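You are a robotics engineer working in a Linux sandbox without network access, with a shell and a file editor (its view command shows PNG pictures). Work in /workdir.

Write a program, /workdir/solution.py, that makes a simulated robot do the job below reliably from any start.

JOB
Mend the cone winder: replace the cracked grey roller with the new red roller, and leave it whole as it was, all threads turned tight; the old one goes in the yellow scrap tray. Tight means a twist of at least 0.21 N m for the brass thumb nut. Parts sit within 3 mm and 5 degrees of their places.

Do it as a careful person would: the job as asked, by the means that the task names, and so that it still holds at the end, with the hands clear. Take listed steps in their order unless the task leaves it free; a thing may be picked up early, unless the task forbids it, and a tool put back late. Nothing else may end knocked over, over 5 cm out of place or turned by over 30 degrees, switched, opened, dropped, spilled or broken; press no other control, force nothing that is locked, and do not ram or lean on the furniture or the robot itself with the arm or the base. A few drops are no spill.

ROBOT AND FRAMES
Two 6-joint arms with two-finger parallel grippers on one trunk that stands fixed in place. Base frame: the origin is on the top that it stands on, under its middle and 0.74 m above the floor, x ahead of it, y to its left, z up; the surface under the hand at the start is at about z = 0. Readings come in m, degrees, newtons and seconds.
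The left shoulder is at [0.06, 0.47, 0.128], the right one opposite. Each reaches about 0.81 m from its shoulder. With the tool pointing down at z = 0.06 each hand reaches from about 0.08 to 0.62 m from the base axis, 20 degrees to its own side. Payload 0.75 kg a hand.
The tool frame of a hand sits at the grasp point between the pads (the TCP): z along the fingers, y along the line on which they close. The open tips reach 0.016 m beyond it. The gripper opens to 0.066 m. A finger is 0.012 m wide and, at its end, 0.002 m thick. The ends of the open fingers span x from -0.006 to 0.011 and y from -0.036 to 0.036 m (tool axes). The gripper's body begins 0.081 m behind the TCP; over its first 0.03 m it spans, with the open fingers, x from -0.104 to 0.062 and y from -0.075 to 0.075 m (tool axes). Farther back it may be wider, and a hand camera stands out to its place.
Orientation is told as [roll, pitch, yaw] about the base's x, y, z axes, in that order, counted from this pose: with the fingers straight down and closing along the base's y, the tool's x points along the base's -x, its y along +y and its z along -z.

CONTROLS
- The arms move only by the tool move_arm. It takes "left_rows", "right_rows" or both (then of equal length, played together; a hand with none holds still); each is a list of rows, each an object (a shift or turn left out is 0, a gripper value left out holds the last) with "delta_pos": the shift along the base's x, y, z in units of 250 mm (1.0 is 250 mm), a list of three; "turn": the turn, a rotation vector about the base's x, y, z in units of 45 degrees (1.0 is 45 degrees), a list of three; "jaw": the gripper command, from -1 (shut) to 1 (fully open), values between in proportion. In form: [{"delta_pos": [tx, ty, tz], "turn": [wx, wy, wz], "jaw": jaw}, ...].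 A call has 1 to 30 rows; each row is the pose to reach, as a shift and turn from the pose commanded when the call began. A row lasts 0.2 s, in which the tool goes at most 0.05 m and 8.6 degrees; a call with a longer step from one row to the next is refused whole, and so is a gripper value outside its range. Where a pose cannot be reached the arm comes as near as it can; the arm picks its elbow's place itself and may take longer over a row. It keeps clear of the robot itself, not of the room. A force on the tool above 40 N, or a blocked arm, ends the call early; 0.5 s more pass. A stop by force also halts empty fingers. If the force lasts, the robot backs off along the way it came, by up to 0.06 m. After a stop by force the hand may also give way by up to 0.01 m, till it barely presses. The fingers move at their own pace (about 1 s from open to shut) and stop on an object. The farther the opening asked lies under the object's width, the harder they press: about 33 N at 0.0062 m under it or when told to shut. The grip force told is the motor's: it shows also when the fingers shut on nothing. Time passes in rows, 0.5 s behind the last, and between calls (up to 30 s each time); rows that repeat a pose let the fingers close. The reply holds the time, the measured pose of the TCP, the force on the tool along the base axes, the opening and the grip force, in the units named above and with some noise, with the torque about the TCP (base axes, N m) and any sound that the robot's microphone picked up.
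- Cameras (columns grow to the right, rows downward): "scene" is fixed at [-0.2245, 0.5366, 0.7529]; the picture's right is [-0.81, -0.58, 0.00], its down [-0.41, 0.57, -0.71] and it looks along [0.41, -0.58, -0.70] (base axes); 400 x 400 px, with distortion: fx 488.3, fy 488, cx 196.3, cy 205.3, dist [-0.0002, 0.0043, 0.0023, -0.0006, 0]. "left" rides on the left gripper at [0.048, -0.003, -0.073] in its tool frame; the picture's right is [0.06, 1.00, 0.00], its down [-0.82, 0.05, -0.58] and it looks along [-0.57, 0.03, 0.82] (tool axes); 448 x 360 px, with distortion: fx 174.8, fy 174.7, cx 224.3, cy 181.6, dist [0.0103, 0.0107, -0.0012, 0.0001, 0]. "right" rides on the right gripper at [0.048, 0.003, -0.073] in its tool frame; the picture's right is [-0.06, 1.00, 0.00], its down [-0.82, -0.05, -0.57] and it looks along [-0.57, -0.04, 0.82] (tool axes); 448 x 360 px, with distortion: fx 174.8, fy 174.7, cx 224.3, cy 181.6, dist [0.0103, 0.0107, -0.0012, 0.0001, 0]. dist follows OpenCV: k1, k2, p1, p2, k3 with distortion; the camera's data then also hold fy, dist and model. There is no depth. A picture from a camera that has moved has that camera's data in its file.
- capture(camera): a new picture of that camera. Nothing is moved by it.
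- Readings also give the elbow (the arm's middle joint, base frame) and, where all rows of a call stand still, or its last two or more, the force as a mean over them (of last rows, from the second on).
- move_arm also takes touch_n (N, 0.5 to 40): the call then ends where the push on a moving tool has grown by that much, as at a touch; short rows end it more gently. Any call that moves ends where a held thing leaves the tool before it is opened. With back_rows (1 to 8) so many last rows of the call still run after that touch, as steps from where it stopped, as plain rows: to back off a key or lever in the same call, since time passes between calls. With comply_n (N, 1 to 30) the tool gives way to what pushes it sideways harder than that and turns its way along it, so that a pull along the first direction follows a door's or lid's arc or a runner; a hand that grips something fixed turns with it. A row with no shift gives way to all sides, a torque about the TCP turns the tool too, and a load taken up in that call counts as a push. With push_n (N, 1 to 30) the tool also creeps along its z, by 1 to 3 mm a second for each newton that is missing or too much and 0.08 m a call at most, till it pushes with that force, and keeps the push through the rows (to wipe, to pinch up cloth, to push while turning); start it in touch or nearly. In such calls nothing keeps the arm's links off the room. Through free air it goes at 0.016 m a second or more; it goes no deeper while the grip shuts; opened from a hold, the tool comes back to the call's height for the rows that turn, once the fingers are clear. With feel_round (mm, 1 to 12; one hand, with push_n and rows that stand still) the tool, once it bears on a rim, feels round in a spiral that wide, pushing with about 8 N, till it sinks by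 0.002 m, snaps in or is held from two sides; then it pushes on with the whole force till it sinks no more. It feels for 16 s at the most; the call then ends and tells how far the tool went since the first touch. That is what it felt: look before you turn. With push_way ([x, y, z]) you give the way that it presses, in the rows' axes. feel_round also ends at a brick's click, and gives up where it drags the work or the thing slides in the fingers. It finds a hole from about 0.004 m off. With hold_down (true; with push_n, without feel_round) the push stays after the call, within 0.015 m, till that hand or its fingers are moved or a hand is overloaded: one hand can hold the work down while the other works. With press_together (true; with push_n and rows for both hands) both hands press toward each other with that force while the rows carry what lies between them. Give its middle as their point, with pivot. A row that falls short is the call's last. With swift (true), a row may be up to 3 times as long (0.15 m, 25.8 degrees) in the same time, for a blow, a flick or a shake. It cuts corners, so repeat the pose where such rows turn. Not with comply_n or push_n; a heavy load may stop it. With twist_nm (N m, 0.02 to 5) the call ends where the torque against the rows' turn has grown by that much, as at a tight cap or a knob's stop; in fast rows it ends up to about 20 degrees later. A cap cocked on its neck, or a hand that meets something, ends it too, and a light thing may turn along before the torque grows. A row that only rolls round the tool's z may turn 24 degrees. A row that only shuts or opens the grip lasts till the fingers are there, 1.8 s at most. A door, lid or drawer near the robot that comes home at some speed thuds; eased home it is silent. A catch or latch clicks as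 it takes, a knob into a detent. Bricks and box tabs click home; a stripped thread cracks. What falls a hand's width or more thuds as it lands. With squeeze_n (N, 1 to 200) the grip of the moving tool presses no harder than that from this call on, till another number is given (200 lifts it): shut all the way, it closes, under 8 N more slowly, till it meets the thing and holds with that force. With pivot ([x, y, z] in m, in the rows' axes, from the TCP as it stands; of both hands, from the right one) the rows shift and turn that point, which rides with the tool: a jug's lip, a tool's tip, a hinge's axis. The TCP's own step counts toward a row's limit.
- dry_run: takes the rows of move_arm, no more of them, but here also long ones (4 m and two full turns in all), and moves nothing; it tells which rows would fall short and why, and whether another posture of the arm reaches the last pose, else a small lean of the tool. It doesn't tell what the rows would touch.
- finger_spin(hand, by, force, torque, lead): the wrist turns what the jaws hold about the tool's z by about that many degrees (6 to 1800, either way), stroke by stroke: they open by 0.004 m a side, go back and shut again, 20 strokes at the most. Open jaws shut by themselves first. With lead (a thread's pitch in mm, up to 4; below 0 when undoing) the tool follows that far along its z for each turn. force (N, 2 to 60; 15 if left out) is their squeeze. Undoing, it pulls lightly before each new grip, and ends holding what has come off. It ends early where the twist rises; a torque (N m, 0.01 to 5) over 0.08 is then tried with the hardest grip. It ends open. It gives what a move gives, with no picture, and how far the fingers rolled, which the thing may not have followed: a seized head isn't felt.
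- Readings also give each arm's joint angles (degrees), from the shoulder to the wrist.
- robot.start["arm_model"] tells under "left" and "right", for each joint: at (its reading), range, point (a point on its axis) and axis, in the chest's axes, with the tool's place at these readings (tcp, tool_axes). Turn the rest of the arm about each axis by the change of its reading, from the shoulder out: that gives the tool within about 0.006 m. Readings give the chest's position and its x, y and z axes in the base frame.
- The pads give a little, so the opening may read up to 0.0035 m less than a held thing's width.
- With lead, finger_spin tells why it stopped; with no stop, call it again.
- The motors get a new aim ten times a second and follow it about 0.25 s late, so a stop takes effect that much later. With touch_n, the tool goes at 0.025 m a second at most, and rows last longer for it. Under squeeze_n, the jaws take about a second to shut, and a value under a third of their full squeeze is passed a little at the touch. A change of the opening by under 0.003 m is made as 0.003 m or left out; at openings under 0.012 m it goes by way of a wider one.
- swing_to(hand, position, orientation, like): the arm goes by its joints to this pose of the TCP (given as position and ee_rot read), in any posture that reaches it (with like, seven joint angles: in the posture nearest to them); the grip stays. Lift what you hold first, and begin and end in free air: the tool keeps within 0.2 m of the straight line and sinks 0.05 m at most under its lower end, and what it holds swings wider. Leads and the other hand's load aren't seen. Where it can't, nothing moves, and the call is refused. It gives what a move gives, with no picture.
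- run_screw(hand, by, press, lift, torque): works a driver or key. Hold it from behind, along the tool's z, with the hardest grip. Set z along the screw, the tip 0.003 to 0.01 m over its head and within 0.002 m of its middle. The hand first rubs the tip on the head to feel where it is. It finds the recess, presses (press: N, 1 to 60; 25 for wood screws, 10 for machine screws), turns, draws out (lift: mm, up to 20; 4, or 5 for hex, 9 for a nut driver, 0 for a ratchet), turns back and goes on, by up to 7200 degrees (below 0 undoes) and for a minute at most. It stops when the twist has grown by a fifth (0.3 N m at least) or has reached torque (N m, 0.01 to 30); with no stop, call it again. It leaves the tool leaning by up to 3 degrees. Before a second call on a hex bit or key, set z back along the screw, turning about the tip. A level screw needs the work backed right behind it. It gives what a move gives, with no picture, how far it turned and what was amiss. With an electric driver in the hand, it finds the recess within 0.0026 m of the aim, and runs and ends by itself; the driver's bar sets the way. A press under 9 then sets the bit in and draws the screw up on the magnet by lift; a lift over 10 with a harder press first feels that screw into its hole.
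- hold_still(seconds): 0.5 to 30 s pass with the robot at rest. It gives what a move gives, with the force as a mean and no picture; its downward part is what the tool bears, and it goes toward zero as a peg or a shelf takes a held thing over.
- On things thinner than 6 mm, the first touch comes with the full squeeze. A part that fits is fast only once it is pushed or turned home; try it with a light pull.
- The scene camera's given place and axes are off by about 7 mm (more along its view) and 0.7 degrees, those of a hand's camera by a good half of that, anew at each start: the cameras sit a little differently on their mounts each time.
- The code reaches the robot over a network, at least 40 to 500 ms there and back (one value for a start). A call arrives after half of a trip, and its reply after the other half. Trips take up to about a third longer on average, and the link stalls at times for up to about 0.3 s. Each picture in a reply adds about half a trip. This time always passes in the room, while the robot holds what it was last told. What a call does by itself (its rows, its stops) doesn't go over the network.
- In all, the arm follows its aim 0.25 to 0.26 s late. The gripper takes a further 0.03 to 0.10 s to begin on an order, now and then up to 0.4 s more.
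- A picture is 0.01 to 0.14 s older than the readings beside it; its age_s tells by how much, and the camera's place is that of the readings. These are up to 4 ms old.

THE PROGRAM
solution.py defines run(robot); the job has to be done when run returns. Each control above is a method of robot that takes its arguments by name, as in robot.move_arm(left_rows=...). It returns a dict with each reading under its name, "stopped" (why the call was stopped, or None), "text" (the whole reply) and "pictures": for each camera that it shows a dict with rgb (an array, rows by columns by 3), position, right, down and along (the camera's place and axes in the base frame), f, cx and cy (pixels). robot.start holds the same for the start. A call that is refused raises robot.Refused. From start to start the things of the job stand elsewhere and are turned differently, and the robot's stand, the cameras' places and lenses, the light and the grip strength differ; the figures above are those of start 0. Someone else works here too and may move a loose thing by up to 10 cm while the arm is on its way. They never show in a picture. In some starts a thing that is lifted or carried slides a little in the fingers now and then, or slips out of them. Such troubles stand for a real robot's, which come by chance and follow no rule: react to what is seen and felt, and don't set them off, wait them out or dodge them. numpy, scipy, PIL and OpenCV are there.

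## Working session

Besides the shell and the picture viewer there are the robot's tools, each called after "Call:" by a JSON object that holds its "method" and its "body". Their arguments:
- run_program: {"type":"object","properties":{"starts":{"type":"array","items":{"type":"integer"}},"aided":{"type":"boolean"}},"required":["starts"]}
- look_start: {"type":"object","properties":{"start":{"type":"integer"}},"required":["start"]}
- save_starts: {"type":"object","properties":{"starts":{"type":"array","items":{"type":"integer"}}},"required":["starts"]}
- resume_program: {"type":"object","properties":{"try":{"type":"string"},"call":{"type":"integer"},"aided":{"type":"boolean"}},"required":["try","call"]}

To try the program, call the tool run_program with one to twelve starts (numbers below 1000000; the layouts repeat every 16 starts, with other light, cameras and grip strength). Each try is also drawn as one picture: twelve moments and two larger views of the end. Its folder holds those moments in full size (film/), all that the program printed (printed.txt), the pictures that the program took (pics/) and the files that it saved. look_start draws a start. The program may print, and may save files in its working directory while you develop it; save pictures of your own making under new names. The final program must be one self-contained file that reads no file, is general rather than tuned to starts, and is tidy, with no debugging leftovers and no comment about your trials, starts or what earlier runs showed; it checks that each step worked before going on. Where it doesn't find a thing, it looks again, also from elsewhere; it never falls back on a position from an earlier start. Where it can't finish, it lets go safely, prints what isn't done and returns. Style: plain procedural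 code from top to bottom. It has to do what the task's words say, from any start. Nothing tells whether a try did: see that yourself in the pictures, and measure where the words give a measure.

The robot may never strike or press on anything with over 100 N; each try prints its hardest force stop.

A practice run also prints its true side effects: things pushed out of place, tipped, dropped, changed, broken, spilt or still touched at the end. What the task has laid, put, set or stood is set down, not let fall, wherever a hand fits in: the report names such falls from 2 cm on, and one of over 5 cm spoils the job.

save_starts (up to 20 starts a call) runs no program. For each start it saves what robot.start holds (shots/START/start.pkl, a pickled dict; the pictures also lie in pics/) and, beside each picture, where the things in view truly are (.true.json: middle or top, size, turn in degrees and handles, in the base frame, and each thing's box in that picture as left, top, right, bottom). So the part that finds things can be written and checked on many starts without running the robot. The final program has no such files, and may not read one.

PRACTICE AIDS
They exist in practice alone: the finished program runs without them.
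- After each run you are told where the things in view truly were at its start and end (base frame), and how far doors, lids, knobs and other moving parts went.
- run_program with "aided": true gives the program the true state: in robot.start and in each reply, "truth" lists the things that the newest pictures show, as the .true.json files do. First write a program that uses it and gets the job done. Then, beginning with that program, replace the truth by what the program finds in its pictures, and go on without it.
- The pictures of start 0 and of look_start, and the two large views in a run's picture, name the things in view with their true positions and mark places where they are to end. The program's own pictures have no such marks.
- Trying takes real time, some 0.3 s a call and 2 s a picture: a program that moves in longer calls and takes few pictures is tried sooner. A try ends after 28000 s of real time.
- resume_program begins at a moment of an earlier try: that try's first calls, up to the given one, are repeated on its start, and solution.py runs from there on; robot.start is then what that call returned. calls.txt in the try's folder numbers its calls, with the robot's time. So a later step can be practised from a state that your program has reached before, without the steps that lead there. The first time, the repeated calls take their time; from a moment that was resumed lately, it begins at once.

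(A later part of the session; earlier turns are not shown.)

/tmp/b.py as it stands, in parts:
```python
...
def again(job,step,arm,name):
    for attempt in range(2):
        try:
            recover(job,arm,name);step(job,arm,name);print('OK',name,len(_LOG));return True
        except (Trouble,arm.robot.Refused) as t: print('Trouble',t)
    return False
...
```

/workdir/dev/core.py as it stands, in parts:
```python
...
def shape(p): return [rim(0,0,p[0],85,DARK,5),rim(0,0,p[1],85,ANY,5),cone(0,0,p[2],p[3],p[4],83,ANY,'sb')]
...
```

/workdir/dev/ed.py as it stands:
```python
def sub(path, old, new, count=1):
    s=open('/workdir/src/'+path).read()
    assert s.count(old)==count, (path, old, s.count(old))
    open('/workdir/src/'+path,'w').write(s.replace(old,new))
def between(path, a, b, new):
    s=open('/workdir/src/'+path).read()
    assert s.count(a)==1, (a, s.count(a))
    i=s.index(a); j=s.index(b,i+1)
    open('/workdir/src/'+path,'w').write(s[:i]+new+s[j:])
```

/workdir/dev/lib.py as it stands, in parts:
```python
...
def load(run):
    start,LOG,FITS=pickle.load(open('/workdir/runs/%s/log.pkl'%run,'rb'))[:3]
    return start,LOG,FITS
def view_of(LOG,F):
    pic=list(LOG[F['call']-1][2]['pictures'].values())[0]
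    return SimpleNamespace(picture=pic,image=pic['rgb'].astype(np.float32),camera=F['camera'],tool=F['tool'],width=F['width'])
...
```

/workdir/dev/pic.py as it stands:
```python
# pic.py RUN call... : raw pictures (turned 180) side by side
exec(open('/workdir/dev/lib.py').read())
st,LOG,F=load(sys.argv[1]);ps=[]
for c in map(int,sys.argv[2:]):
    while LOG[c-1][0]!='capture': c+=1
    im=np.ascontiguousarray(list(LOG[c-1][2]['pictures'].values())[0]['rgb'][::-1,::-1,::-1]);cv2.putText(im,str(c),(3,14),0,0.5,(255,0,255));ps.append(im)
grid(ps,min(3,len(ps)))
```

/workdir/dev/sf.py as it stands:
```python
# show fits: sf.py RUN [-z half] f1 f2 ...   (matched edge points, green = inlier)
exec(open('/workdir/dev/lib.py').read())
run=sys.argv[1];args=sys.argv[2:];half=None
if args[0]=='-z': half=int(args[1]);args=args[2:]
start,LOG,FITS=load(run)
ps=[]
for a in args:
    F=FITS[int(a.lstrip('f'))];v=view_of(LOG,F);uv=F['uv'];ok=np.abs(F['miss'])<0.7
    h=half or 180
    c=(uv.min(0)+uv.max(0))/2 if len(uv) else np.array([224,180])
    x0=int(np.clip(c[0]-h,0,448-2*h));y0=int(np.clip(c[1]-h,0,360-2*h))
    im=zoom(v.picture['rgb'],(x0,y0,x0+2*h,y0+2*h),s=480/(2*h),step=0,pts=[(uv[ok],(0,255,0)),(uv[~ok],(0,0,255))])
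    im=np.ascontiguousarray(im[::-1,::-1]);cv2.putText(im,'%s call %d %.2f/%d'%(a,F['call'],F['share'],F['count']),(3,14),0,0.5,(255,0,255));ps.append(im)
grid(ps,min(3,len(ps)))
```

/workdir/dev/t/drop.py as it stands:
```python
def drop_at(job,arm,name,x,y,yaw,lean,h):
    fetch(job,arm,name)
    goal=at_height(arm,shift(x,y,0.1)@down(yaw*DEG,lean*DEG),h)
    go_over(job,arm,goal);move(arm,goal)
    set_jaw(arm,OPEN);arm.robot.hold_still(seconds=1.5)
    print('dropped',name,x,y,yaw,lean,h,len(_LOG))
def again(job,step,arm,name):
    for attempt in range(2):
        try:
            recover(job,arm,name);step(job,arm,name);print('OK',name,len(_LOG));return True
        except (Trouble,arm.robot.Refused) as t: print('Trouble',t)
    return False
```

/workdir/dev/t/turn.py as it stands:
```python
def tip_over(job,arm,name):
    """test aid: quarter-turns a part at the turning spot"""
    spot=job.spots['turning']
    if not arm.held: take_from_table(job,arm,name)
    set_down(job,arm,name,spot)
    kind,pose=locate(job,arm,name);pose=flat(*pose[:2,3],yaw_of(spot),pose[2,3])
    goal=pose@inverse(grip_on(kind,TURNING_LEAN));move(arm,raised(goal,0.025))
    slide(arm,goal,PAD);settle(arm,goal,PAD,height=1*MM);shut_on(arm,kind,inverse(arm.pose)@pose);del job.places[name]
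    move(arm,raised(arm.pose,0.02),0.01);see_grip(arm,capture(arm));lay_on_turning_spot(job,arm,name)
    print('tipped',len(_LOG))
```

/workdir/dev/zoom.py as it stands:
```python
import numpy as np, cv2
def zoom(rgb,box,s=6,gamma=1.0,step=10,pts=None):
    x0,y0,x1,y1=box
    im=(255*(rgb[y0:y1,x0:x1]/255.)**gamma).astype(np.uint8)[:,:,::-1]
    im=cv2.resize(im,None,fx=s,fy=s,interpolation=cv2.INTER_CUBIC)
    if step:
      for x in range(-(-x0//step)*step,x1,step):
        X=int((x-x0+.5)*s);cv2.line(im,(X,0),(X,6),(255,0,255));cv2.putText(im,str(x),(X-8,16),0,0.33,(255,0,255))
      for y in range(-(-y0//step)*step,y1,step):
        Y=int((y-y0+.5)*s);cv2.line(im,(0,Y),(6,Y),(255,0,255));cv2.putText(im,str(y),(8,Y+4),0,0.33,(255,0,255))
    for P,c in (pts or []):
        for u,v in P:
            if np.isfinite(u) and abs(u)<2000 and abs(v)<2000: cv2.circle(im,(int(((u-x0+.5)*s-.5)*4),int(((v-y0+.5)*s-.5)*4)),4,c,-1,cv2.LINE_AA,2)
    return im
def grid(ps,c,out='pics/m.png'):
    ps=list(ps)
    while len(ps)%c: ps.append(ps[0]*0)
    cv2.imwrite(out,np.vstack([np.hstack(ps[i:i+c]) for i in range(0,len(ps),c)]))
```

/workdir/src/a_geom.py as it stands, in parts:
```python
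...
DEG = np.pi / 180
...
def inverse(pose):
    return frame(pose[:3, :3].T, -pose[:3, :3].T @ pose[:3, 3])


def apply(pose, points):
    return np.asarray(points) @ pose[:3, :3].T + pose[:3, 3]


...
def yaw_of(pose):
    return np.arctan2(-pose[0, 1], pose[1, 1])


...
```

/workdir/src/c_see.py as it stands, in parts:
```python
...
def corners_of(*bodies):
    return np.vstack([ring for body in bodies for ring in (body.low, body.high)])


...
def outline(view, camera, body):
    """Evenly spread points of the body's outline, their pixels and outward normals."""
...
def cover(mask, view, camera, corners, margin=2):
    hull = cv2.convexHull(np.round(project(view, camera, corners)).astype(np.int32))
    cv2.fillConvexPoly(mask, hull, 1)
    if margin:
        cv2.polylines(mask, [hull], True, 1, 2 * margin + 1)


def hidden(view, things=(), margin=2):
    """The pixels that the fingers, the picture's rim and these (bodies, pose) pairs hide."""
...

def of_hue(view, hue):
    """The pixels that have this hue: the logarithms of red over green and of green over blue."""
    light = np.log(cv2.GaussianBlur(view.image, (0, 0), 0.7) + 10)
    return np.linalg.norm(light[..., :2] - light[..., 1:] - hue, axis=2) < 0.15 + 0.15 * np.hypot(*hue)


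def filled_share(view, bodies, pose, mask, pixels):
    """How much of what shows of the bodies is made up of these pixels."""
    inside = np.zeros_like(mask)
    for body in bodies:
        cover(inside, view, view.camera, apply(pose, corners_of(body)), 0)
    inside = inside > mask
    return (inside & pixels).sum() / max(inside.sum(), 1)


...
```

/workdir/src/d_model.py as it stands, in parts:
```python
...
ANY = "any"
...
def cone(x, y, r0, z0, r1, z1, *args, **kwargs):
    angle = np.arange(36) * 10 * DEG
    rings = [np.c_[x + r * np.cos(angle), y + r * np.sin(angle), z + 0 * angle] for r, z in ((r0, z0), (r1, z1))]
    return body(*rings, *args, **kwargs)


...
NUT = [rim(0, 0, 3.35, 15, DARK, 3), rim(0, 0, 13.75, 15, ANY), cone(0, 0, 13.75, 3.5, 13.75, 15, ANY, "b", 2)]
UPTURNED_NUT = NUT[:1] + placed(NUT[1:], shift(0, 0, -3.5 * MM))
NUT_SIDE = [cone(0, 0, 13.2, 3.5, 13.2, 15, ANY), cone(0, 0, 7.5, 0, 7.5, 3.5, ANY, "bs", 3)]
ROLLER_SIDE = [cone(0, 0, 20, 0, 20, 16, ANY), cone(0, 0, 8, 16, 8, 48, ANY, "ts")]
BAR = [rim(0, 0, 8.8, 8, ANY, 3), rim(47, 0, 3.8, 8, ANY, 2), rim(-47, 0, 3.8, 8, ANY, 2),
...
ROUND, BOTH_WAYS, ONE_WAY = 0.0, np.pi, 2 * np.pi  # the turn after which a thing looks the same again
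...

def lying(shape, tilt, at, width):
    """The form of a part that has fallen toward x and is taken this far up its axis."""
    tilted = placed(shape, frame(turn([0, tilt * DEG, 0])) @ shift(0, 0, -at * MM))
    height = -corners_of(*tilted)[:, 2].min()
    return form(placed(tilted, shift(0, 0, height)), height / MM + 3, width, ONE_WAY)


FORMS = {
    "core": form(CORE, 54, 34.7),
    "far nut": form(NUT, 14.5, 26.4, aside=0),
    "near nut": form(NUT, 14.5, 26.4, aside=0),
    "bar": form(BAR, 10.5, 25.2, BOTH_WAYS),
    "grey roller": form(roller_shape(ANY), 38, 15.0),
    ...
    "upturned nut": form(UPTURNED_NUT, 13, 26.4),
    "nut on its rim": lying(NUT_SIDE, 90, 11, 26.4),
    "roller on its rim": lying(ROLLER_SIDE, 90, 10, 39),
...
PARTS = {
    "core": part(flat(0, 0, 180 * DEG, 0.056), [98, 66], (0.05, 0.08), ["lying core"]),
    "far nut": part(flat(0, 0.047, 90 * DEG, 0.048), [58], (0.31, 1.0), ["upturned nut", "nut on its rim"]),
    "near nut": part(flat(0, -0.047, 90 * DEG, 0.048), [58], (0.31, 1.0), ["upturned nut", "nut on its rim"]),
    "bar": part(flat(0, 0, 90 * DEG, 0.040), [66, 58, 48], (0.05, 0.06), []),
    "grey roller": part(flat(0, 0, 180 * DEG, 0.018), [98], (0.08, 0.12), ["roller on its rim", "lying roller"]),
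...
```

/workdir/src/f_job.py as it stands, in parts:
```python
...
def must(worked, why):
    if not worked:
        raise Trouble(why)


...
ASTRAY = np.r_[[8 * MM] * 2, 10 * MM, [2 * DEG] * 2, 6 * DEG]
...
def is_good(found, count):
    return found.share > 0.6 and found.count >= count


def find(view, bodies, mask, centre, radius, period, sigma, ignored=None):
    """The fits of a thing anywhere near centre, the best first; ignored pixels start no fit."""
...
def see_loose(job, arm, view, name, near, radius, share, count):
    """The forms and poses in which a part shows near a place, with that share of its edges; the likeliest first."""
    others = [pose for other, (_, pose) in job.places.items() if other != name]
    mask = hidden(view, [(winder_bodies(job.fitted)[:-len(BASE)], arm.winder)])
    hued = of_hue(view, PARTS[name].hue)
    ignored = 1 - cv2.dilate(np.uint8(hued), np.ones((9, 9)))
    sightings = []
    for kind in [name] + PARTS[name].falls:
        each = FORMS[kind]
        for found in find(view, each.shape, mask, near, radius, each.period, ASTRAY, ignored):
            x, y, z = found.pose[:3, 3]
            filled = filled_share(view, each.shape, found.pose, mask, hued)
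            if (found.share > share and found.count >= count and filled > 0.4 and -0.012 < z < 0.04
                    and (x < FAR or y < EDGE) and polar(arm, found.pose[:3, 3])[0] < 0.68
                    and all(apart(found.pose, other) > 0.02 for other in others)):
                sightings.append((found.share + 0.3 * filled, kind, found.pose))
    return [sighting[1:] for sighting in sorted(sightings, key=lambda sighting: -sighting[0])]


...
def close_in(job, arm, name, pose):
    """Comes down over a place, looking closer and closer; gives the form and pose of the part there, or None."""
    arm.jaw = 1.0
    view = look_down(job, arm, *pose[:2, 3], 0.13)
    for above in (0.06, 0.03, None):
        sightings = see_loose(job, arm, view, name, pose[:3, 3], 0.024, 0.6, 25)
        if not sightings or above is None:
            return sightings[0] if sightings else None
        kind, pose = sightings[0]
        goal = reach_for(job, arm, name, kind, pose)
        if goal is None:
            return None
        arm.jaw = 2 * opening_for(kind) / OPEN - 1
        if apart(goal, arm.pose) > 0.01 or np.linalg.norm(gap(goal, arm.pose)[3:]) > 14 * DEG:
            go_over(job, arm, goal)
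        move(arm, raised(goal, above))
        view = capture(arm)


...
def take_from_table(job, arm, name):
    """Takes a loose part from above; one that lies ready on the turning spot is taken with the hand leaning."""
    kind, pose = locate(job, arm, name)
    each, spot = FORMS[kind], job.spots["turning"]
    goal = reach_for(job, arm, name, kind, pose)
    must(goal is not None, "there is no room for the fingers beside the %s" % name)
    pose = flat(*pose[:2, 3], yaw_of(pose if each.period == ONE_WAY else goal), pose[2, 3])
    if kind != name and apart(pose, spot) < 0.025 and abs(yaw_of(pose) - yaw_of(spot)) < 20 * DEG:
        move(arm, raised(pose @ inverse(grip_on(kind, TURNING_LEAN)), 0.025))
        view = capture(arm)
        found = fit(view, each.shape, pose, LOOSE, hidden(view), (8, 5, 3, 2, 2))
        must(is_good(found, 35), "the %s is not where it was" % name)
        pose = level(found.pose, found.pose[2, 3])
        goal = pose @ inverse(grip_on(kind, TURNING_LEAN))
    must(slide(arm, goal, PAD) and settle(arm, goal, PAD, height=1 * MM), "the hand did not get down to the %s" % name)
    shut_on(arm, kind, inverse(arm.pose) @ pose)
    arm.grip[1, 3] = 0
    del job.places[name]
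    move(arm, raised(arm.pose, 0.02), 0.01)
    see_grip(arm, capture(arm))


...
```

Call:
{"method": "resume_program", "body": {"try": "024_start9", "call": 253}}

```text
start 9: the program ran to its end; ended at 592 s after 44 calls; force stops 0; side effects: none; picture: runs/028_start9/film.png
truly, at the start (base frame, m): blue winder base middle [0.188, 0.035, 0.052], turned -85.0 degrees; crank wheel middle [0.184, 0.08, 0.043], turned -85.0 degrees; new red roller middle [0.108, -0.241, 0.03], turned -69.0 degrees; bridge bar middle [0.19, 0.008, 0.044], turned -85.0 degrees; cream winding core middle [0.19, 0.008, 0.099], turned -85.0 degrees; brass thumb nut middle [0.144, 0.004, 0.055], turned -85.0 degrees; brass thumb nut middle [0.237, 0.012, 0.055], turned -85.0 degrees; cracked grey roller middle [0.19, 0.008, 0.042], turned -85.0 degrees; scrap top [0.141, 0.266, 0.004], turned -65.0 degrees; cone winder leaflet middle [0.43, -0.029, 0.133], turned -104.0 degrees; yellow scrap tray middle [0.141, 0.266, 0.013], turned -65.0 degrees; spares board middle [0.108, -0.241, 0.003], turned -69.0 degrees; blue towel middle [0.29, 0.566, 0.026], its own corners [[0.234, 0.48, 0.009], [0.267, 0.535, 0.001], [0.325, 0.65, 0.001], [0.23, 0.53, 0.014]], 16% lying open
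truly, at the end (base frame, m): blue winder base middle [0.188, 0.034, 0.052], turned -86.0 degrees; crank wheel middle [0.185, 0.079, 0.043], turned -86.0 degrees; new red roller middle [0.108, -0.241, 0.03], turned -69.0 degrees; bridge bar middle [0.19, 0.007, 0.044], turned -86.0 degrees; brass thumb nut middle [0.143, 0.003, 0.055], turned -86.0 degrees; cracked grey roller middle [0.19, 0.007, 0.042], turned -86.0 degrees; scrap top [0.141, 0.266, 0.004], turned -65.0 degrees; yellow scrap tray middle [0.141, 0.266, 0.013], turned -65.0 degrees; blue towel middle [0.29, 0.566, 0.026], its own corners [[0.234, 0.48, 0.009], [0.267, 0.535, 0.001], [0.325, 0.65, 0.001], [0.23, 0.53, 0.014]], 16% lying open; cone winder leaflet middle [0.43, -0.029, 0.133], turned -104.0 degrees
 297  XX locate: the far nut is not to be seen within reach
EXC Trouble('the far nut is not to be seen within reach') [('run', 1729), ('run', 1629), ('practice', 1622), ('tip_over', 1615), ('locate', 1175), ('must', 824)]
cpu 3.1 calls 297 pics 12
```

```bash
cd /workdir && cut -c1-200 runs/028_start9/trace.txt | awk '($1>=268)' | grep -v "close_in\|locate \|take_from"; python3 dev/pic.py 028_start9 270 279 283 
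```

```text
 270 took far nut f45 0.93/64 grip [1.0 -0.3 0.8 | -0.0 -0.6 0.1] w 25.2
 270 set_down ['far nut']
 272  carried at 92
 279  slide False [-1.4 1.1 -8.4 | 0.3 0.8 0.1] w 25.2 F [-15   3   4] b 3.5 Tz 0.00
 284   loose [] best ['f47 0.85/44 z-5', 'f52 0.81/42 z-2', 'f57 0.50/15 z-1']
 286  loose [] best ['f65 0.86/38 z-4', 'f71 0.82/36 z-1', 'f72 0.36/9 z-2']
 288  loose [] best ['f78 0.93/57 z-2', 'f83 0.80/49 z1', 'f88 0.71/27 z-3']
 291  loose [] best ['f92 0.48/13 z-1', 'f97 0.48/14 z-1', 'f102 0.58/11 z-1']
 293  loose [] best ['f107 0.40/22 z-3', 'f112 0.36/20 z-1', 'f117 0.59/19 z4']
 295  loose [('upturned nut', [132.0, 200.0, -1.0], 0), ('far nut', [132.0, 196.0, -0.0], 0)] best ['f122 0.46/11 z-0', 'f127 0.54/13 z-1', 'f132 0.35/6 z0']
 297   loose [] best ['f137 0.16/13 z4', 'f142 0.22/17 z-4', 'f147 0.31/17 z-4']
 297  XX locate: the far nut is not to be seen within reach
```

View /workdir/pics/m.png

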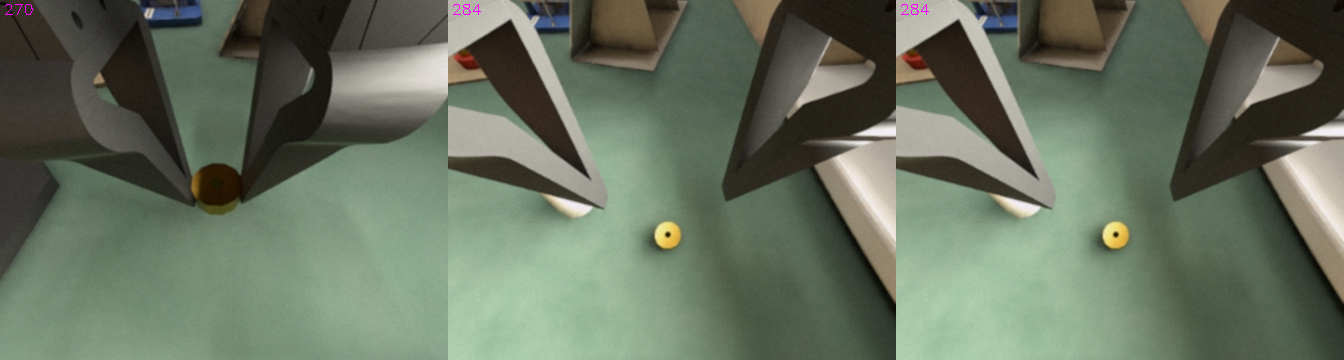

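```bash
cd /workdir && cat > dev/hue2.py <<'E'
exec(open('/workdir/dev/lib.py').read())
def stats(run,every=1):
    L=pickle.load(open('/workdir/runs/%s/log.pkl'%run,'rb'));LOG,FITS=L[1],L[2];seen=set()
    for i,F in enumerate(FITS):
        if F['nb']==3 and F['share']>0.8 and F['count']>=35 and F['count']<85 and F['pose'][2,3]<0.01 and abs(F['sigma'][2]-0.01)<1e-6 and F['call'] not in seen:
            seen.add(F['call']);v=view_of(LOG,F)
            inside=np.zeros(v.image.shape[:2],np.uint8)
            cover(inside,v,v.camera,apply(F['pose'],corners_of(*NUT)),0);inside=cv2.erode(inside,np.ones((3,3)))>0
            if inside.sum()>2500: continue
            l=np.log(cv2.GaussianBlur(v.image,(0,0),0.7)+10);h=(l[...,:2]-l[...,1:])[inside]
            print(run,F['call'],np.percentile(h[:,0],[20,50,80]),np.percentile(h[:,1],[20,50,80]),'%.2f'%filled_share(v,NUT,F['pose'],hidden(v),of_hue(v,PARTS['far nut'].hue)))
for r in sys.argv[1:]: stats(r)
E
python3 dev/hue2.py 028_start9 024_start0 024_start10 024_start11 027_start9 | head -60
```

```text
028_start9 256 [0.21 0.32 0.35] [0.73 1.02 1.16] 0.67
028_start9 259 [0.21 0.34 0.41] [0.76 1.06 1.24] 0.64
028_start9 262 [0.21 0.38 0.42] [0.72 1.12 1.24] 0.62
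028_start9 284 [0.05 0.13 0.2 ] [0.49 0.7  0.86] 0.36
028_start9 286 [0.01 0.04 0.09] [0.32 0.52 0.65] 0.01
028_start9 288 [0.02 0.04 0.06] [0.23 0.41 0.53] 0.06
024_start0 727 [0.19 0.26 0.3 ] [0.74 1.02 1.13] 0.67
024_start0 730 [0.17 0.29 0.32] [0.75 1.05 1.2 ] 0.67
024_start0 733 [0.17 0.3  0.34] [0.73 1.06 1.2 ] 0.68
024_start0 911 [0.12 0.24 0.3 ] [0.76 0.97 1.11] 0.63
024_start0 917 [0.05 0.25 0.34] [0.69 0.97 1.18] 0.60
024_start10 648 [0.15 0.18 0.2 ] [0.79 0.89 0.97] 0.67
024_start10 650 [0.14 0.24 0.27] [0.68 0.97 1.08] 0.62
024_start10 653 [0.16 0.27 0.31] [0.68 1.06 1.16] 0.67
024_start10 656 [0.15 0.28 0.33] [0.64 1.04 1.14] 0.68
024_start10 857 [0.04 0.18 0.25] [0.53 0.86 1.02] 0.49
024_start10 860 [-0.    0.17  0.3 ] [0.38 0.81 1.13] 0.46
024_start10 863 [0.01 0.22 0.3 ] [0.51 0.9  1.15] 0.54
024_start11 683 [0.2  0.25 0.27] [0.81 0.98 1.05] 0.72
024_start11 686 [0.2  0.24 0.29] [0.83 1.   1.12] 0.75
024_start11 689 [0.19 0.25 0.3 ] [0.78 1.01 1.15] 0.74
024_start11 895 [0.14 0.22 0.24] [0.76 0.92 1.01] 0.67
024_start11 898 [0.09 0.22 0.28] [0.72 0.93 1.03] 0.66
024_start11 901 [0.14 0.23 0.29] [0.78 0.98 1.1 ] 0.74
027_start9 256 [0.22 0.32 0.36] [0.75 1.04 1.16] 0.68
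027_start9 259 [0.21 0.33 0.4 ] [0.79 1.05 1.23] 0.66
027_start9 262 [0.21 0.39 0.43] [0.69 1.12 1.23] 0.62
027_start9 283 [0.26 0.29 0.33] [0.83 0.98 1.04] 0.78
027_start9 291 [0.19 0.27 0.31] [0.86 1.04 1.11] 0.76
027_start9 314 [0.22 0.33 0.37] [0.73 1.04 1.18] 0.67
027_start9 317 [0.22 0.35 0.41] [0.78 1.1  1.23] 0.67
027_start9 320 [0.2  0.39 0.43] [0.69 1.1  1.2 ] 0.67
027_start9 350 [0.36 0.42 0.44] [0.87 1.09 1.19] 0.74
027_start9 354 [0.26 0.41 0.45] [0.85 1.04 1.16] 0.79
027_start9 357 [0.25 0.4  0.44] [0.84 1.05 1.18] 0.78
027_start9 365 [0.26 0.37 0.44] [0.82 1.04 1.16] 0.76
027_start9 371 [0.25 0.4  0.45] [0.83 1.02 1.13] 0.79
027_start9 399 [0.22 0.32 0.36] [0.78 1.08 1.19] 0.66
027_start9 402 [0.21 0.37 0.41] [0.72 1.11 1.22] 0.66
027_start9 405 [0.2  0.39 0.43] [0.67 1.06 1.17] 0.67
027_start9 438 [0.19 0.29 0.4 ] [0.72 0.95 1.21] 0.57
027_start9 444 [0.22 0.39 0.45] [0.75 1.03 1.21] 0.64
027_start9 474 [0.22 0.31 0.37] [0.76 1.02 1.16] 0.64
027_start9 477 [0.22 0.38 0.43] [0.72 1.06 1.2 ] 0.63
027_start9 480 [0.21 0.4  0.44] [0.68 1.09 1.24] 0.56
```

```bash
cd /workdir && python3 - <<'E'
import sys;sys.path.insert(0,'dev')
from ed import *
F='f_job.py'
between('c_see.py','def of_hue','def filled_share','''def of_hue(view, hue):
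    """The pixels that have this hue, the logarithms of red over green and of green over blue; glare may pale it."""
    image, hue = cv2.GaussianBlur(view.image, (0, 0), 0.7), np.array(hue)
    seen = -np.diff(np.log(image + 10))
    depth = np.clip(seen @ hue / (hue @ hue), np.interp(image.max(2), [130, 240], [0.8, 0.3]), 1.1)
    return np.linalg.norm(seen - depth[..., None] * hue, axis=2) < 0.15 + 0.1 * depth * np.hypot(*hue)


''')
sub(F,'and filled > 0.4 and -0.012 < z < 0.04','and filled > 0.3 and -0.012 < z < 0.04')
sub(F,'[0] < 0.68','[0] < 0.66')
E
python3 dev/hue2.py 028_start9 024_start10 | head -60;  python3 dev/resume.py 024_start9 11 /tmp/b.py
```

```text
028_start9 256 [0.21 0.32 0.35] [0.73 1.02 1.16] 0.74
028_start9 259 [0.21 0.34 0.41] [0.76 1.06 1.24] 0.77
028_start9 262 [0.21 0.38 0.42] [0.72 1.12 1.24] 0.74
028_start9 284 [0.05 0.13 0.2 ] [0.49 0.7  0.86] 0.91
028_start9 286 [0.01 0.04 0.09] [0.32 0.52 0.65] 0.88
028_start9 288 [0.02 0.04 0.06] [0.23 0.41 0.53] 0.61
024_start10 648 [0.15 0.18 0.2 ] [0.79 0.89 0.97] 0.92
024_start10 650 [0.14 0.24 0.27] [0.68 0.97 1.08] 0.73
024_start10 653 [0.16 0.27 0.31] [0.68 1.06 1.16] 0.72
024_start10 656 [0.15 0.28 0.33] [0.64 1.04 1.14] 0.73
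024_start10 857 [0.04 0.18 0.25] [0.53 0.86 1.02] 0.79
024_start10 860 [-0.    0.17  0.3 ] [0.38 0.81 1.13] 0.72
024_start10 863 [0.01 0.22 0.3 ] [0.51 0.9  1.15] 0.74
resume at call 253 park
```

Call:
{"method": "resume_program", "body": {"try": "024_start9", "call": 253}}

```text
start 9: the program ran to its end; ended at 698 s after 98 calls; force stops 0; side effects: none; picture: runs/029_start9/film.png
truly, at the start (base frame, m): blue winder base middle [0.188, 0.035, 0.052], turned -85.0 degrees; crank wheel middle [0.184, 0.08, 0.043], turned -85.0 degrees; new red roller middle [0.108, -0.241, 0.03], turned -69.0 degrees; bridge bar middle [0.19, 0.008, 0.044], turned -85.0 degrees; cream winding core middle [0.19, 0.008, 0.099], turned -85.0 degrees; brass thumb nut middle [0.144, 0.004, 0.055], turned -85.0 degrees; brass thumb nut middle [0.237, 0.012, 0.055], turned -85.0 degrees; cracked grey roller middle [0.19, 0.008, 0.042], turned -85.0 degrees; scrap top [0.141, 0.266, 0.004], turned -65.0 degrees; cone winder leaflet middle [0.43, -0.029, 0.133], turned -104.0 degrees; yellow scrap tray middle [0.141, 0.266, 0.013], turned -65.0 degrees; spares board middle [0.108, -0.241, 0.003], turned -69.0 degrees; blue towel middle [0.29, 0.566, 0.026], its own corners [[0.234, 0.48, 0.009], [0.267, 0.535, 0.001], [0.325, 0.65, 0.001], [0.23, 0.53, 0.014]], 16% lying open
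truly, at the end (base frame, m): blue winder base middle [0.188, 0.034, 0.052], turned -86.0 degrees; crank wheel middle [0.185, 0.079, 0.043], turned -86.0 degrees; new red roller middle [0.108, -0.241, 0.03], turned -69.0 degrees; bridge bar middle [0.19, 0.007, 0.044], turned -86.0 degrees; brass thumb nut middle [0.143, 0.003, 0.055], turned -86.0 degrees; cracked grey roller middle [0.19, 0.007, 0.042], turned -86.0 degrees; scrap top [0.141, 0.266, 0.004], turned -65.0 degrees; yellow scrap tray middle [0.141, 0.266, 0.013], turned -65.0 degrees; blue towel middle [0.29, 0.566, 0.026], its own corners [[0.234, 0.48, 0.009], [0.267, 0.535, 0.001], [0.325, 0.65, 0.001], [0.23, 0.53, 0.014]], 16% lying open; cone winder leaflet middle [0.43, -0.029, 0.133], turned -104.0 degrees; spares board middle [0.108, -0.241, 0.003], turned -69.0 degrees
tipped 315
 333    XX locate: the far nut is not to be seen within reach
Trouble the far nut is not to be seen within reach
 351    XX locate: the far nut is not to be seen within reach
Trouble the far nut is not to be seen within reach
False
cpu 7.3 calls 351 pics 26
```

```bash
cd /workdir && cut -c1-200 runs/029_start9/trace.txt | awk '($1>=280 && $1<334)' | grep -v "close_in\|locate \|take_from"; python3 dev/pic.py 029_start9 289 302 306 317 320 322 
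```

```text
 280  slide False [-1.1 0.5 -8.0 | 0.3 1.0 0.0] w 25.2 F [14 -5  6] b 5.2 Tz 0.12
 285   loose [('far nut', [498.0, -613.0, -5.0], 0), ('upturned nut', [498.0, -613.0, -2.0], 0)] best ['f47 0.83/43 z-5', 'f52 0.77/40 z-2', 'f57 0.47/14 z-3']
 288   loose [('far nut', [497.0, -612.0, -4.0], 0), ('nut on its rim', [495.0, -611.0, -8.0], 168)] best ['f62 0.78/53 z-4', 'f67 0.67/45 z-1', 'f72 0.62/25 z-8']
 291   loose [('far nut', [497.0, -613.0, -2.0], 0), ('upturned nut', [497.0, -613.0, 1.0], 0)] best ['f77 0.88/71 z-2', 'f82 0.75/61 z1', 'f87 0.51/26 z-10']
 296 slide True [0.3 0.5 -1.2 | -0.2 0.7 0.4] w 42.0 F [7 0 0] b 0.0 Tz -0.14
 302 settle True [-0.1 -0.2 -1.1 | -0.3 0.5 -0.2]
 305 lay_on_turning_spot ['far nut']
 305  set_down ['far nut']
 307   carried at 68
 313   slide False [1.2 0.1 -7.4 | -0.1 0.0 -0.2] w 25.2 F [-19  13   7] b 4.7 Tz -0.16
 315 recover ['far nut']
 315 park ['far nut']
 318     loose [] best ['f94 0.22/12 z2', 'f99 0.26/14 z2', 'f104 0.50/15 z-0']
 320    loose [] best ['f109 0.27/12 z-9', 'f114 0.39/17 z-13', 'f119 0.36/9 z-1']
 322    loose [('nut on its rim', [491.0, -623.0, -4.0], -106)] best ['f124 0.36/22 z-4', 'f129 0.29/17 z-5', 'f134 0.41/15 z-4']
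 324     loose [] best ['f139 0.33/17 z-15', 'f144 0.27/13 z-17', 'f149 0.33/9 z-15']
 327    loose [] best ['f154 0.39/11 z-0', 'f159 0.38/13 z-1', 'f164 0.65/11 z-1']
 329    loose [] best ['f169 0.38/21 z2', 'f174 0.40/22 z3', 'f179 0.78/21 z-0']
 331    loose [('upturned nut', [137.0, 180.0, -1.0], 0)] best ['f184 0.32/9 z-0', 'f189 0.36/10 z1', 'f194 0.75/12 z2']
 333     loose [] best ['f201 0.41/35 z4', 'f206 0.45/38 z7', 'f209 0.25/14 z-2']
 333    XX locate: the far nut is not to be seen within reach
 333 recover ['far nut']
 333 park ['far nut']
```

View /workdir/pics/m.png

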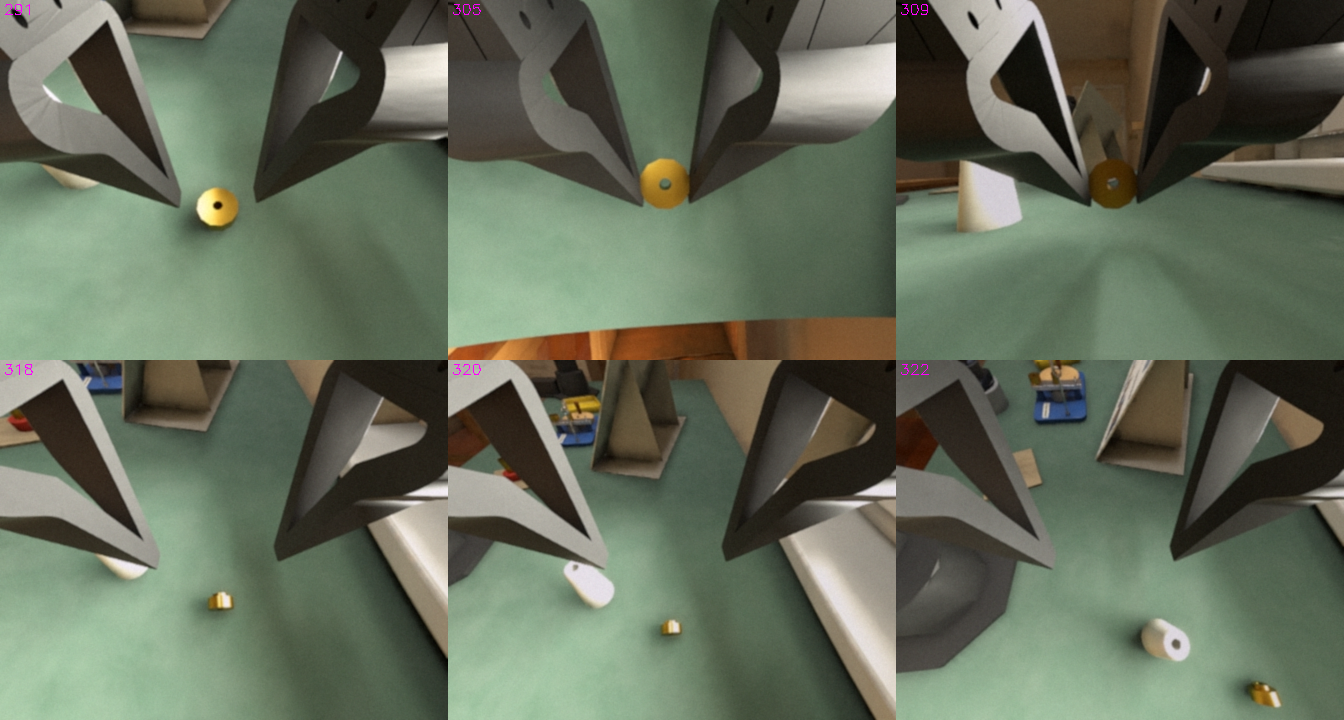

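```bash
cd /workdir && python3 dev/sf.py 029_start9 -z 24 f104 f119 f134; cp pics/m.png pics/a.png; python3 dev/sf.py 027_start9 -z 24 f518 f533 f548; python3 - <<'E'
import cv2,numpy as np
cv2.imwrite('/workdir/pics/m.png',np.vstack([cv2.imread('/workdir/pics/a.png'),cv2.imread('/workdir/pics/m.png')]))
E
```

```text
(no output)
```

View /workdir/pics/m.png

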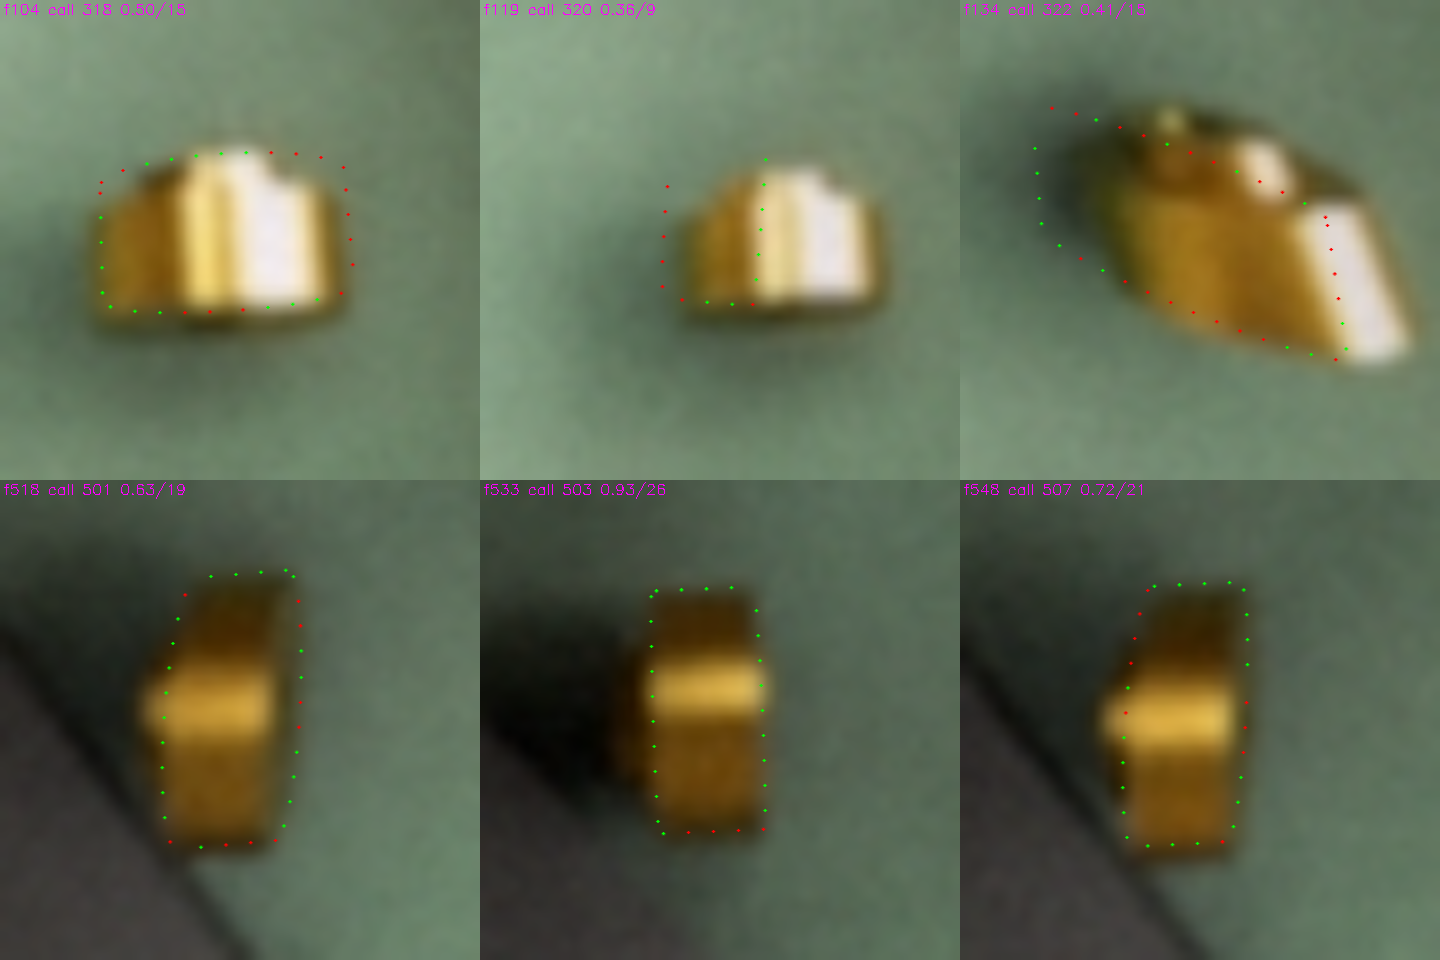

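```bash
cd /workdir && python3 - <<'E'
import sys;sys.path.insert(0,'dev')
from ed import *
F='f_job.py'
sub('d_model.py','''NUT_SIDE = [cone(0, 0, 13.2, 3.5, 13.2, 15, ANY), cone(0, 0, 7.5, 0, 7.5, 3.5, ANY, "bs", 3)]
''','')
sub('d_model.py','def lying(shape, tilt, at, width):','def lying(shape, tilt, at, width, period=ONE_WAY):')
sub('d_model.py','width, ONE_WAY)\n','width, period)\n')
sub('d_model.py','lying(NUT_SIDE, 90, 11, 26.4)','lying([cone(0, 0, 13.5, 0, 13.5, 11.5, ANY)], 90, 5.75, 26.4, BOTH_WAYS)')
sub(F,'''    for above in (0.06, 0.03, None):
        sightings = see_loose(job, arm, view, name, pose[:3, 3], 0.024, 0.6, 25)
''','''    for above, share, count in [(0.06, 0.4, 12), (0.03, 0.5, 20), (None, 0.55, 25)]:
        sightings = see_loose(job, arm, view, name, pose[:3, 3], 0.024, share, count)
''')
sub(F,'''        must(is_good(found, 35), "the %s is not where it was" % name)
        pose = level''','''        must(is_good(found, 25), "the %s is not where it was" % name)
        pose = level''')
E
cat dev/t/drop.py dev/t/turn.py > /tmp/b.py; cat >> /tmp/b.py <<'E'
def practice(job):
    arm=job.right
    print(again(job,park,arm,'far nut'))
E
python3 dev/resume.py 029_start9 | awk '$2==315'; python3 dev/resume.py 029_start9 $(python3 dev/resume.py 029_start9 | awk '$2==315{print $1;exit}') /tmp/b.py
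```

```text
8 315 recover None None ['near nut', 'bar', 'grey roller']
9 315 park None None ['near nut', 'bar', 'grey roller']
10 315 take_from_table None None ['near nut', 'bar', 'grey roller']
11 315 locate None None ['near nut', 'bar', 'grey roller']
12 315 close_in None None ['near nut', 'bar', 'grey roller']
resume at call 315 recover
```

Call:
{"method": "resume_program", "body": {"try": "029_start9", "call": 315}}

```text
start 9: the program ran to its end; ended at 718 s after 50 calls; force stops 0; side effects: none; picture: runs/030_start9/film.png
truly, at the start (base frame, m): blue winder base middle [0.188, 0.035, 0.052], turned -85.0 degrees; crank wheel middle [0.184, 0.08, 0.043], turned -85.0 degrees; new red roller middle [0.108, -0.241, 0.03], turned -69.0 degrees; bridge bar middle [0.19, 0.008, 0.044], turned -85.0 degrees; cream winding core middle [0.19, 0.008, 0.099], turned -85.0 degrees; brass thumb nut middle [0.144, 0.004, 0.055], turned -85.0 degrees; brass thumb nut middle [0.237, 0.012, 0.055], turned -85.0 degrees; cracked grey roller middle [0.19, 0.008, 0.042], turned -85.0 degrees; scrap top [0.141, 0.266, 0.004], turned -65.0 degrees; cone winder leaflet middle [0.43, -0.029, 0.133], turned -104.0 degrees; yellow scrap tray middle [0.141, 0.266, 0.013], turned -65.0 degrees; spares board middle [0.108, -0.241, 0.003], turned -69.0 degrees; blue towel middle [0.29, 0.566, 0.026], its own corners [[0.234, 0.48, 0.009], [0.267, 0.535, 0.001], [0.325, 0.65, 0.001], [0.23, 0.53, 0.014]], 16% lying open
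truly, at the end (base frame, m): blue winder base middle [0.188, 0.034, 0.052], turned -86.0 degrees; crank wheel middle [0.185, 0.079, 0.043], turned -86.0 degrees; new red roller middle [0.108, -0.241, 0.03], turned -69.0 degrees; bridge bar middle [0.19, 0.007, 0.044], turned -86.0 degrees; brass thumb nut middle [0.143, 0.003, 0.055], turned -86.0 degrees; cracked grey roller middle [0.19, 0.007, 0.042], turned -86.0 degrees; scrap top [0.141, 0.266, 0.004], turned -65.0 degrees; yellow scrap tray middle [0.141, 0.266, 0.013], turned -65.0 degrees; blue towel middle [0.29, 0.566, 0.026], its own corners [[0.234, 0.48, 0.009], [0.267, 0.535, 0.001], [0.325, 0.65, 0.001], [0.23, 0.53, 0.014]], 16% lying open; cone winder leaflet middle [0.43, -0.029, 0.133], turned -104.0 degrees; spares board middle [0.108, -0.241, 0.003], turned -69.0 degrees
 342    XX locate: the far nut is not to be seen within reach
Trouble the far nut is not to be seen within reach
 365    XX locate: the far nut is not to be seen within reach
Trouble the far nut is not to be seen within reach
False
cpu 6.0 calls 365 pics 19
```

```bash
cd /workdir && cut -c1-200 runs/030_start9/trace.txt | awk '($1<343)' | grep -v "close_in\|locate \|take_from"; python3 dev/sf.py 030_start9 -z 30 f10 f11 f25 f26 f40 f41
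```

```text
 315 recover ['far nut']
 315 park ['far nut']
 318     loose [] best ['f0 0.21/12 z3', 'f5 0.26/14 z1', 'f10 0.33/10 z-0']
 320    loose [] best ['f15 0.31/14 z-12', 'f20 0.38/17 z-11', 'f25 0.35/9 z-1']
 322    loose [('nut on its rim', [492.0, -623.0, -7.0], 78), ('far nut', [497.0, -619.0, -4.0], 0)] best ['f30 0.41/25 z-4', 'f35 0.24/14 z-5', 'f40 0.59/22 z-7']
 324     loose [] best ['f45 0.31/15 z-17', 'f50 0.31/15 z-17', 'f55 0.44/12 z-19']
 327    loose [] best ['f60 0.44/16 z-2', 'f65 0.42/15 z-1', 'f70 0.53/10 z-2']
 329    loose [] best ['f75 0.38/21 z-4', 'f80 0.38/20 z-4', 'f85 0.75/21 z-1']
 331    loose [('far nut', [139.0, 181.0, 2.0], 0), ('upturned nut', [137.0, 180.0, -2.0], 0)] best ['f90 0.36/10 z1', 'f95 0.36/10 z1', 'f100 0.53/9 z1']
 333     loose [('far nut', [135.0, 178.0, 8.0], 0), ('upturned nut', [135.0, 179.0, 10.0], -2)] best ['f109 0.41/34 z8', 'f111 0.40/34 z10', 'f116 0.54/27 z-2']
 334     reach yaw 75 tilt 30
 337     loose [('nut on its rim', [126.0, 183.0, -1.0], 52)] best ['f120 0.30/26 z8', 'f125 0.38/30 z2', 'f130 0.52/27 z-1']
 338     reach yaw 52 tilt 40
 342     loose [] best ['f136 0.44/31 z3', 'f141 0.41/27 z3', 'f145 0.47/27 z-3']
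 342    XX locate: the far nut is not to be seen within reach
 342 recover ['far nut']
 342 park ['far nut']
```

View /workdir/pics/m.png

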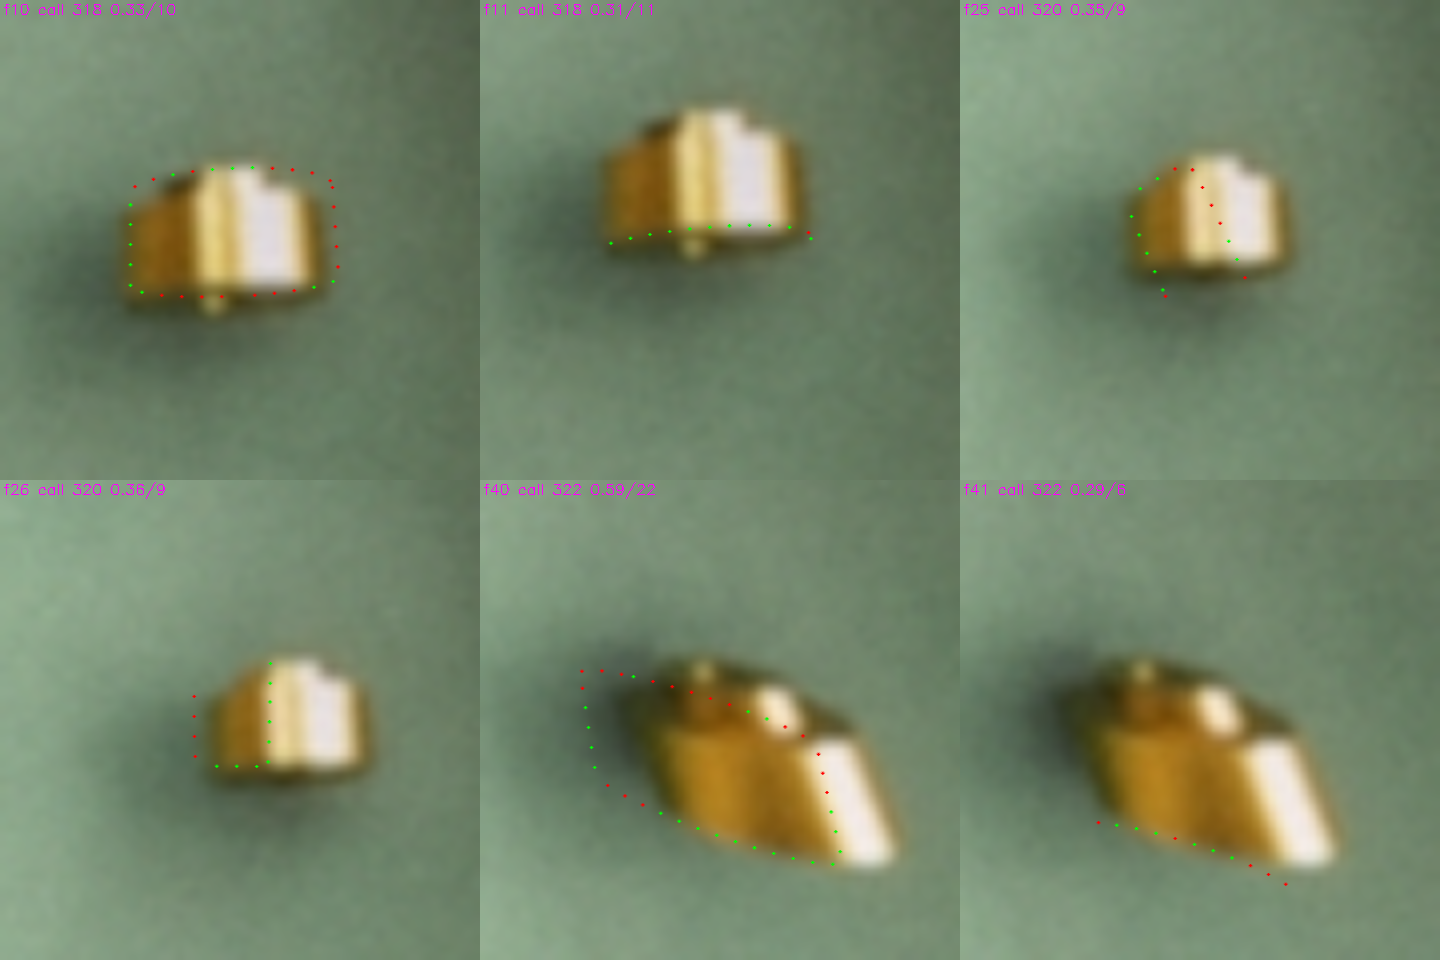

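```bash
cd /workdir && cat > dev/sil.py <<'E'
exec(open('/workdir/dev/lib.py').read())
def silhouette(view, pixels):
    near = cv2.dilate(np.uint8(pixels), np.ones((9, 9))) > 0
    glare = near & (view.image.min(2) > 140) & (view.image[..., 0] > 0.95 * view.image[..., 1])
    solid = cv2.morphologyEx(np.uint8(pixels | glare), cv2.MORPH_CLOSE, np.ones((3, 3)))
    return SimpleNamespace(**{**vars(view), "image": cv2.GaussianBlur(np.dstack([100.0 + 100 * solid] * 3).astype(np.float32), (0, 0), 1)})
ps=[]
for run,fi,near in [('029_start9',104,(0.498,-0.612)),('029_start9',119,(0.498,-0.612)),('029_start9',134,(0.498,-0.612)),('030_start9',55,(0.498,-0.612)),('027_start9',518,(0.147,-0.387)),('027_start9',533,(0.147,-0.387)),('030_start9',116,(0.135,0.18)),('030_start9',130,(0.13,0.18)),('029_start9',87,(0.498,-0.612)),('027_start9',235,(0.208,-0.263))]:
    st,LOG,FITS=load(run);v=view_of(LOG,FITS[fi]);hued=of_hue(v,PARTS['far nut'].hue);s=silhouette(v,hued);e=FORMS['nut on its rim']
    mask=hidden(v);fs=find(s,e.shape,mask,(*near,0),0.024,e.period,ASTRAY);f=fs[0]
    print(run,fi,'%.2f/%d'%(f.share,f.count),(f.pose[:3,3]*1e3).round(1),round(yaw_of(f.pose)/DEG),'%.2f'%filled_share(v,e.shape,f.pose,mask,hued))
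    uv=outline(v,inverse(f.pose)@v.camera,e.shape[0])[1];c=uv.mean(0);h=30;x0=int(np.clip(c[0]-h,0,448-2*h));y0=int(np.clip(c[1]-h,0,360-2*h))
    ps.append(np.vstack([zoom(np.uint8(im),(x0,y0,x0+2*h,y0+2*h),s=4,step=0,pts=[(uv,(0,0,255))]) for im in (v.image,s.image)]))
grid(ps,5)
E
python3 dev/sil.py
```

```text
029_start9 104 0.59/17 [ 495.4 -616.9  -14.2] 94 0.61
029_start9 119 0.32/8 [ 497.5 -618.    -2.7] 100 0.37
029_start9 134 0.59/22 [ 494.7 -621.8   -3.4] 82 0.59
030_start9 55 0.54/15 [ 495.6 -616.4  -16.5] 102 0.52
027_start9 518 0.60/18 [ 145.4 -387.2   -6.1] 0 0.75
027_start9 533 0.50/14 [ 148.9 -385.3   -2.4] 0 0.81
030_start9 116 0.44/19 [124.7 205.6   1.5] 12 0.78
030_start9 130 0.28/15 [129.8 182.1   4.3] 62 0.41
029_start9 87 0.29/14 [ 496.7 -612.    -5.1] 85 0.94
027_start9 235 0.31/16 [ 207.4 -268.2    4.1] 86 0.87
```

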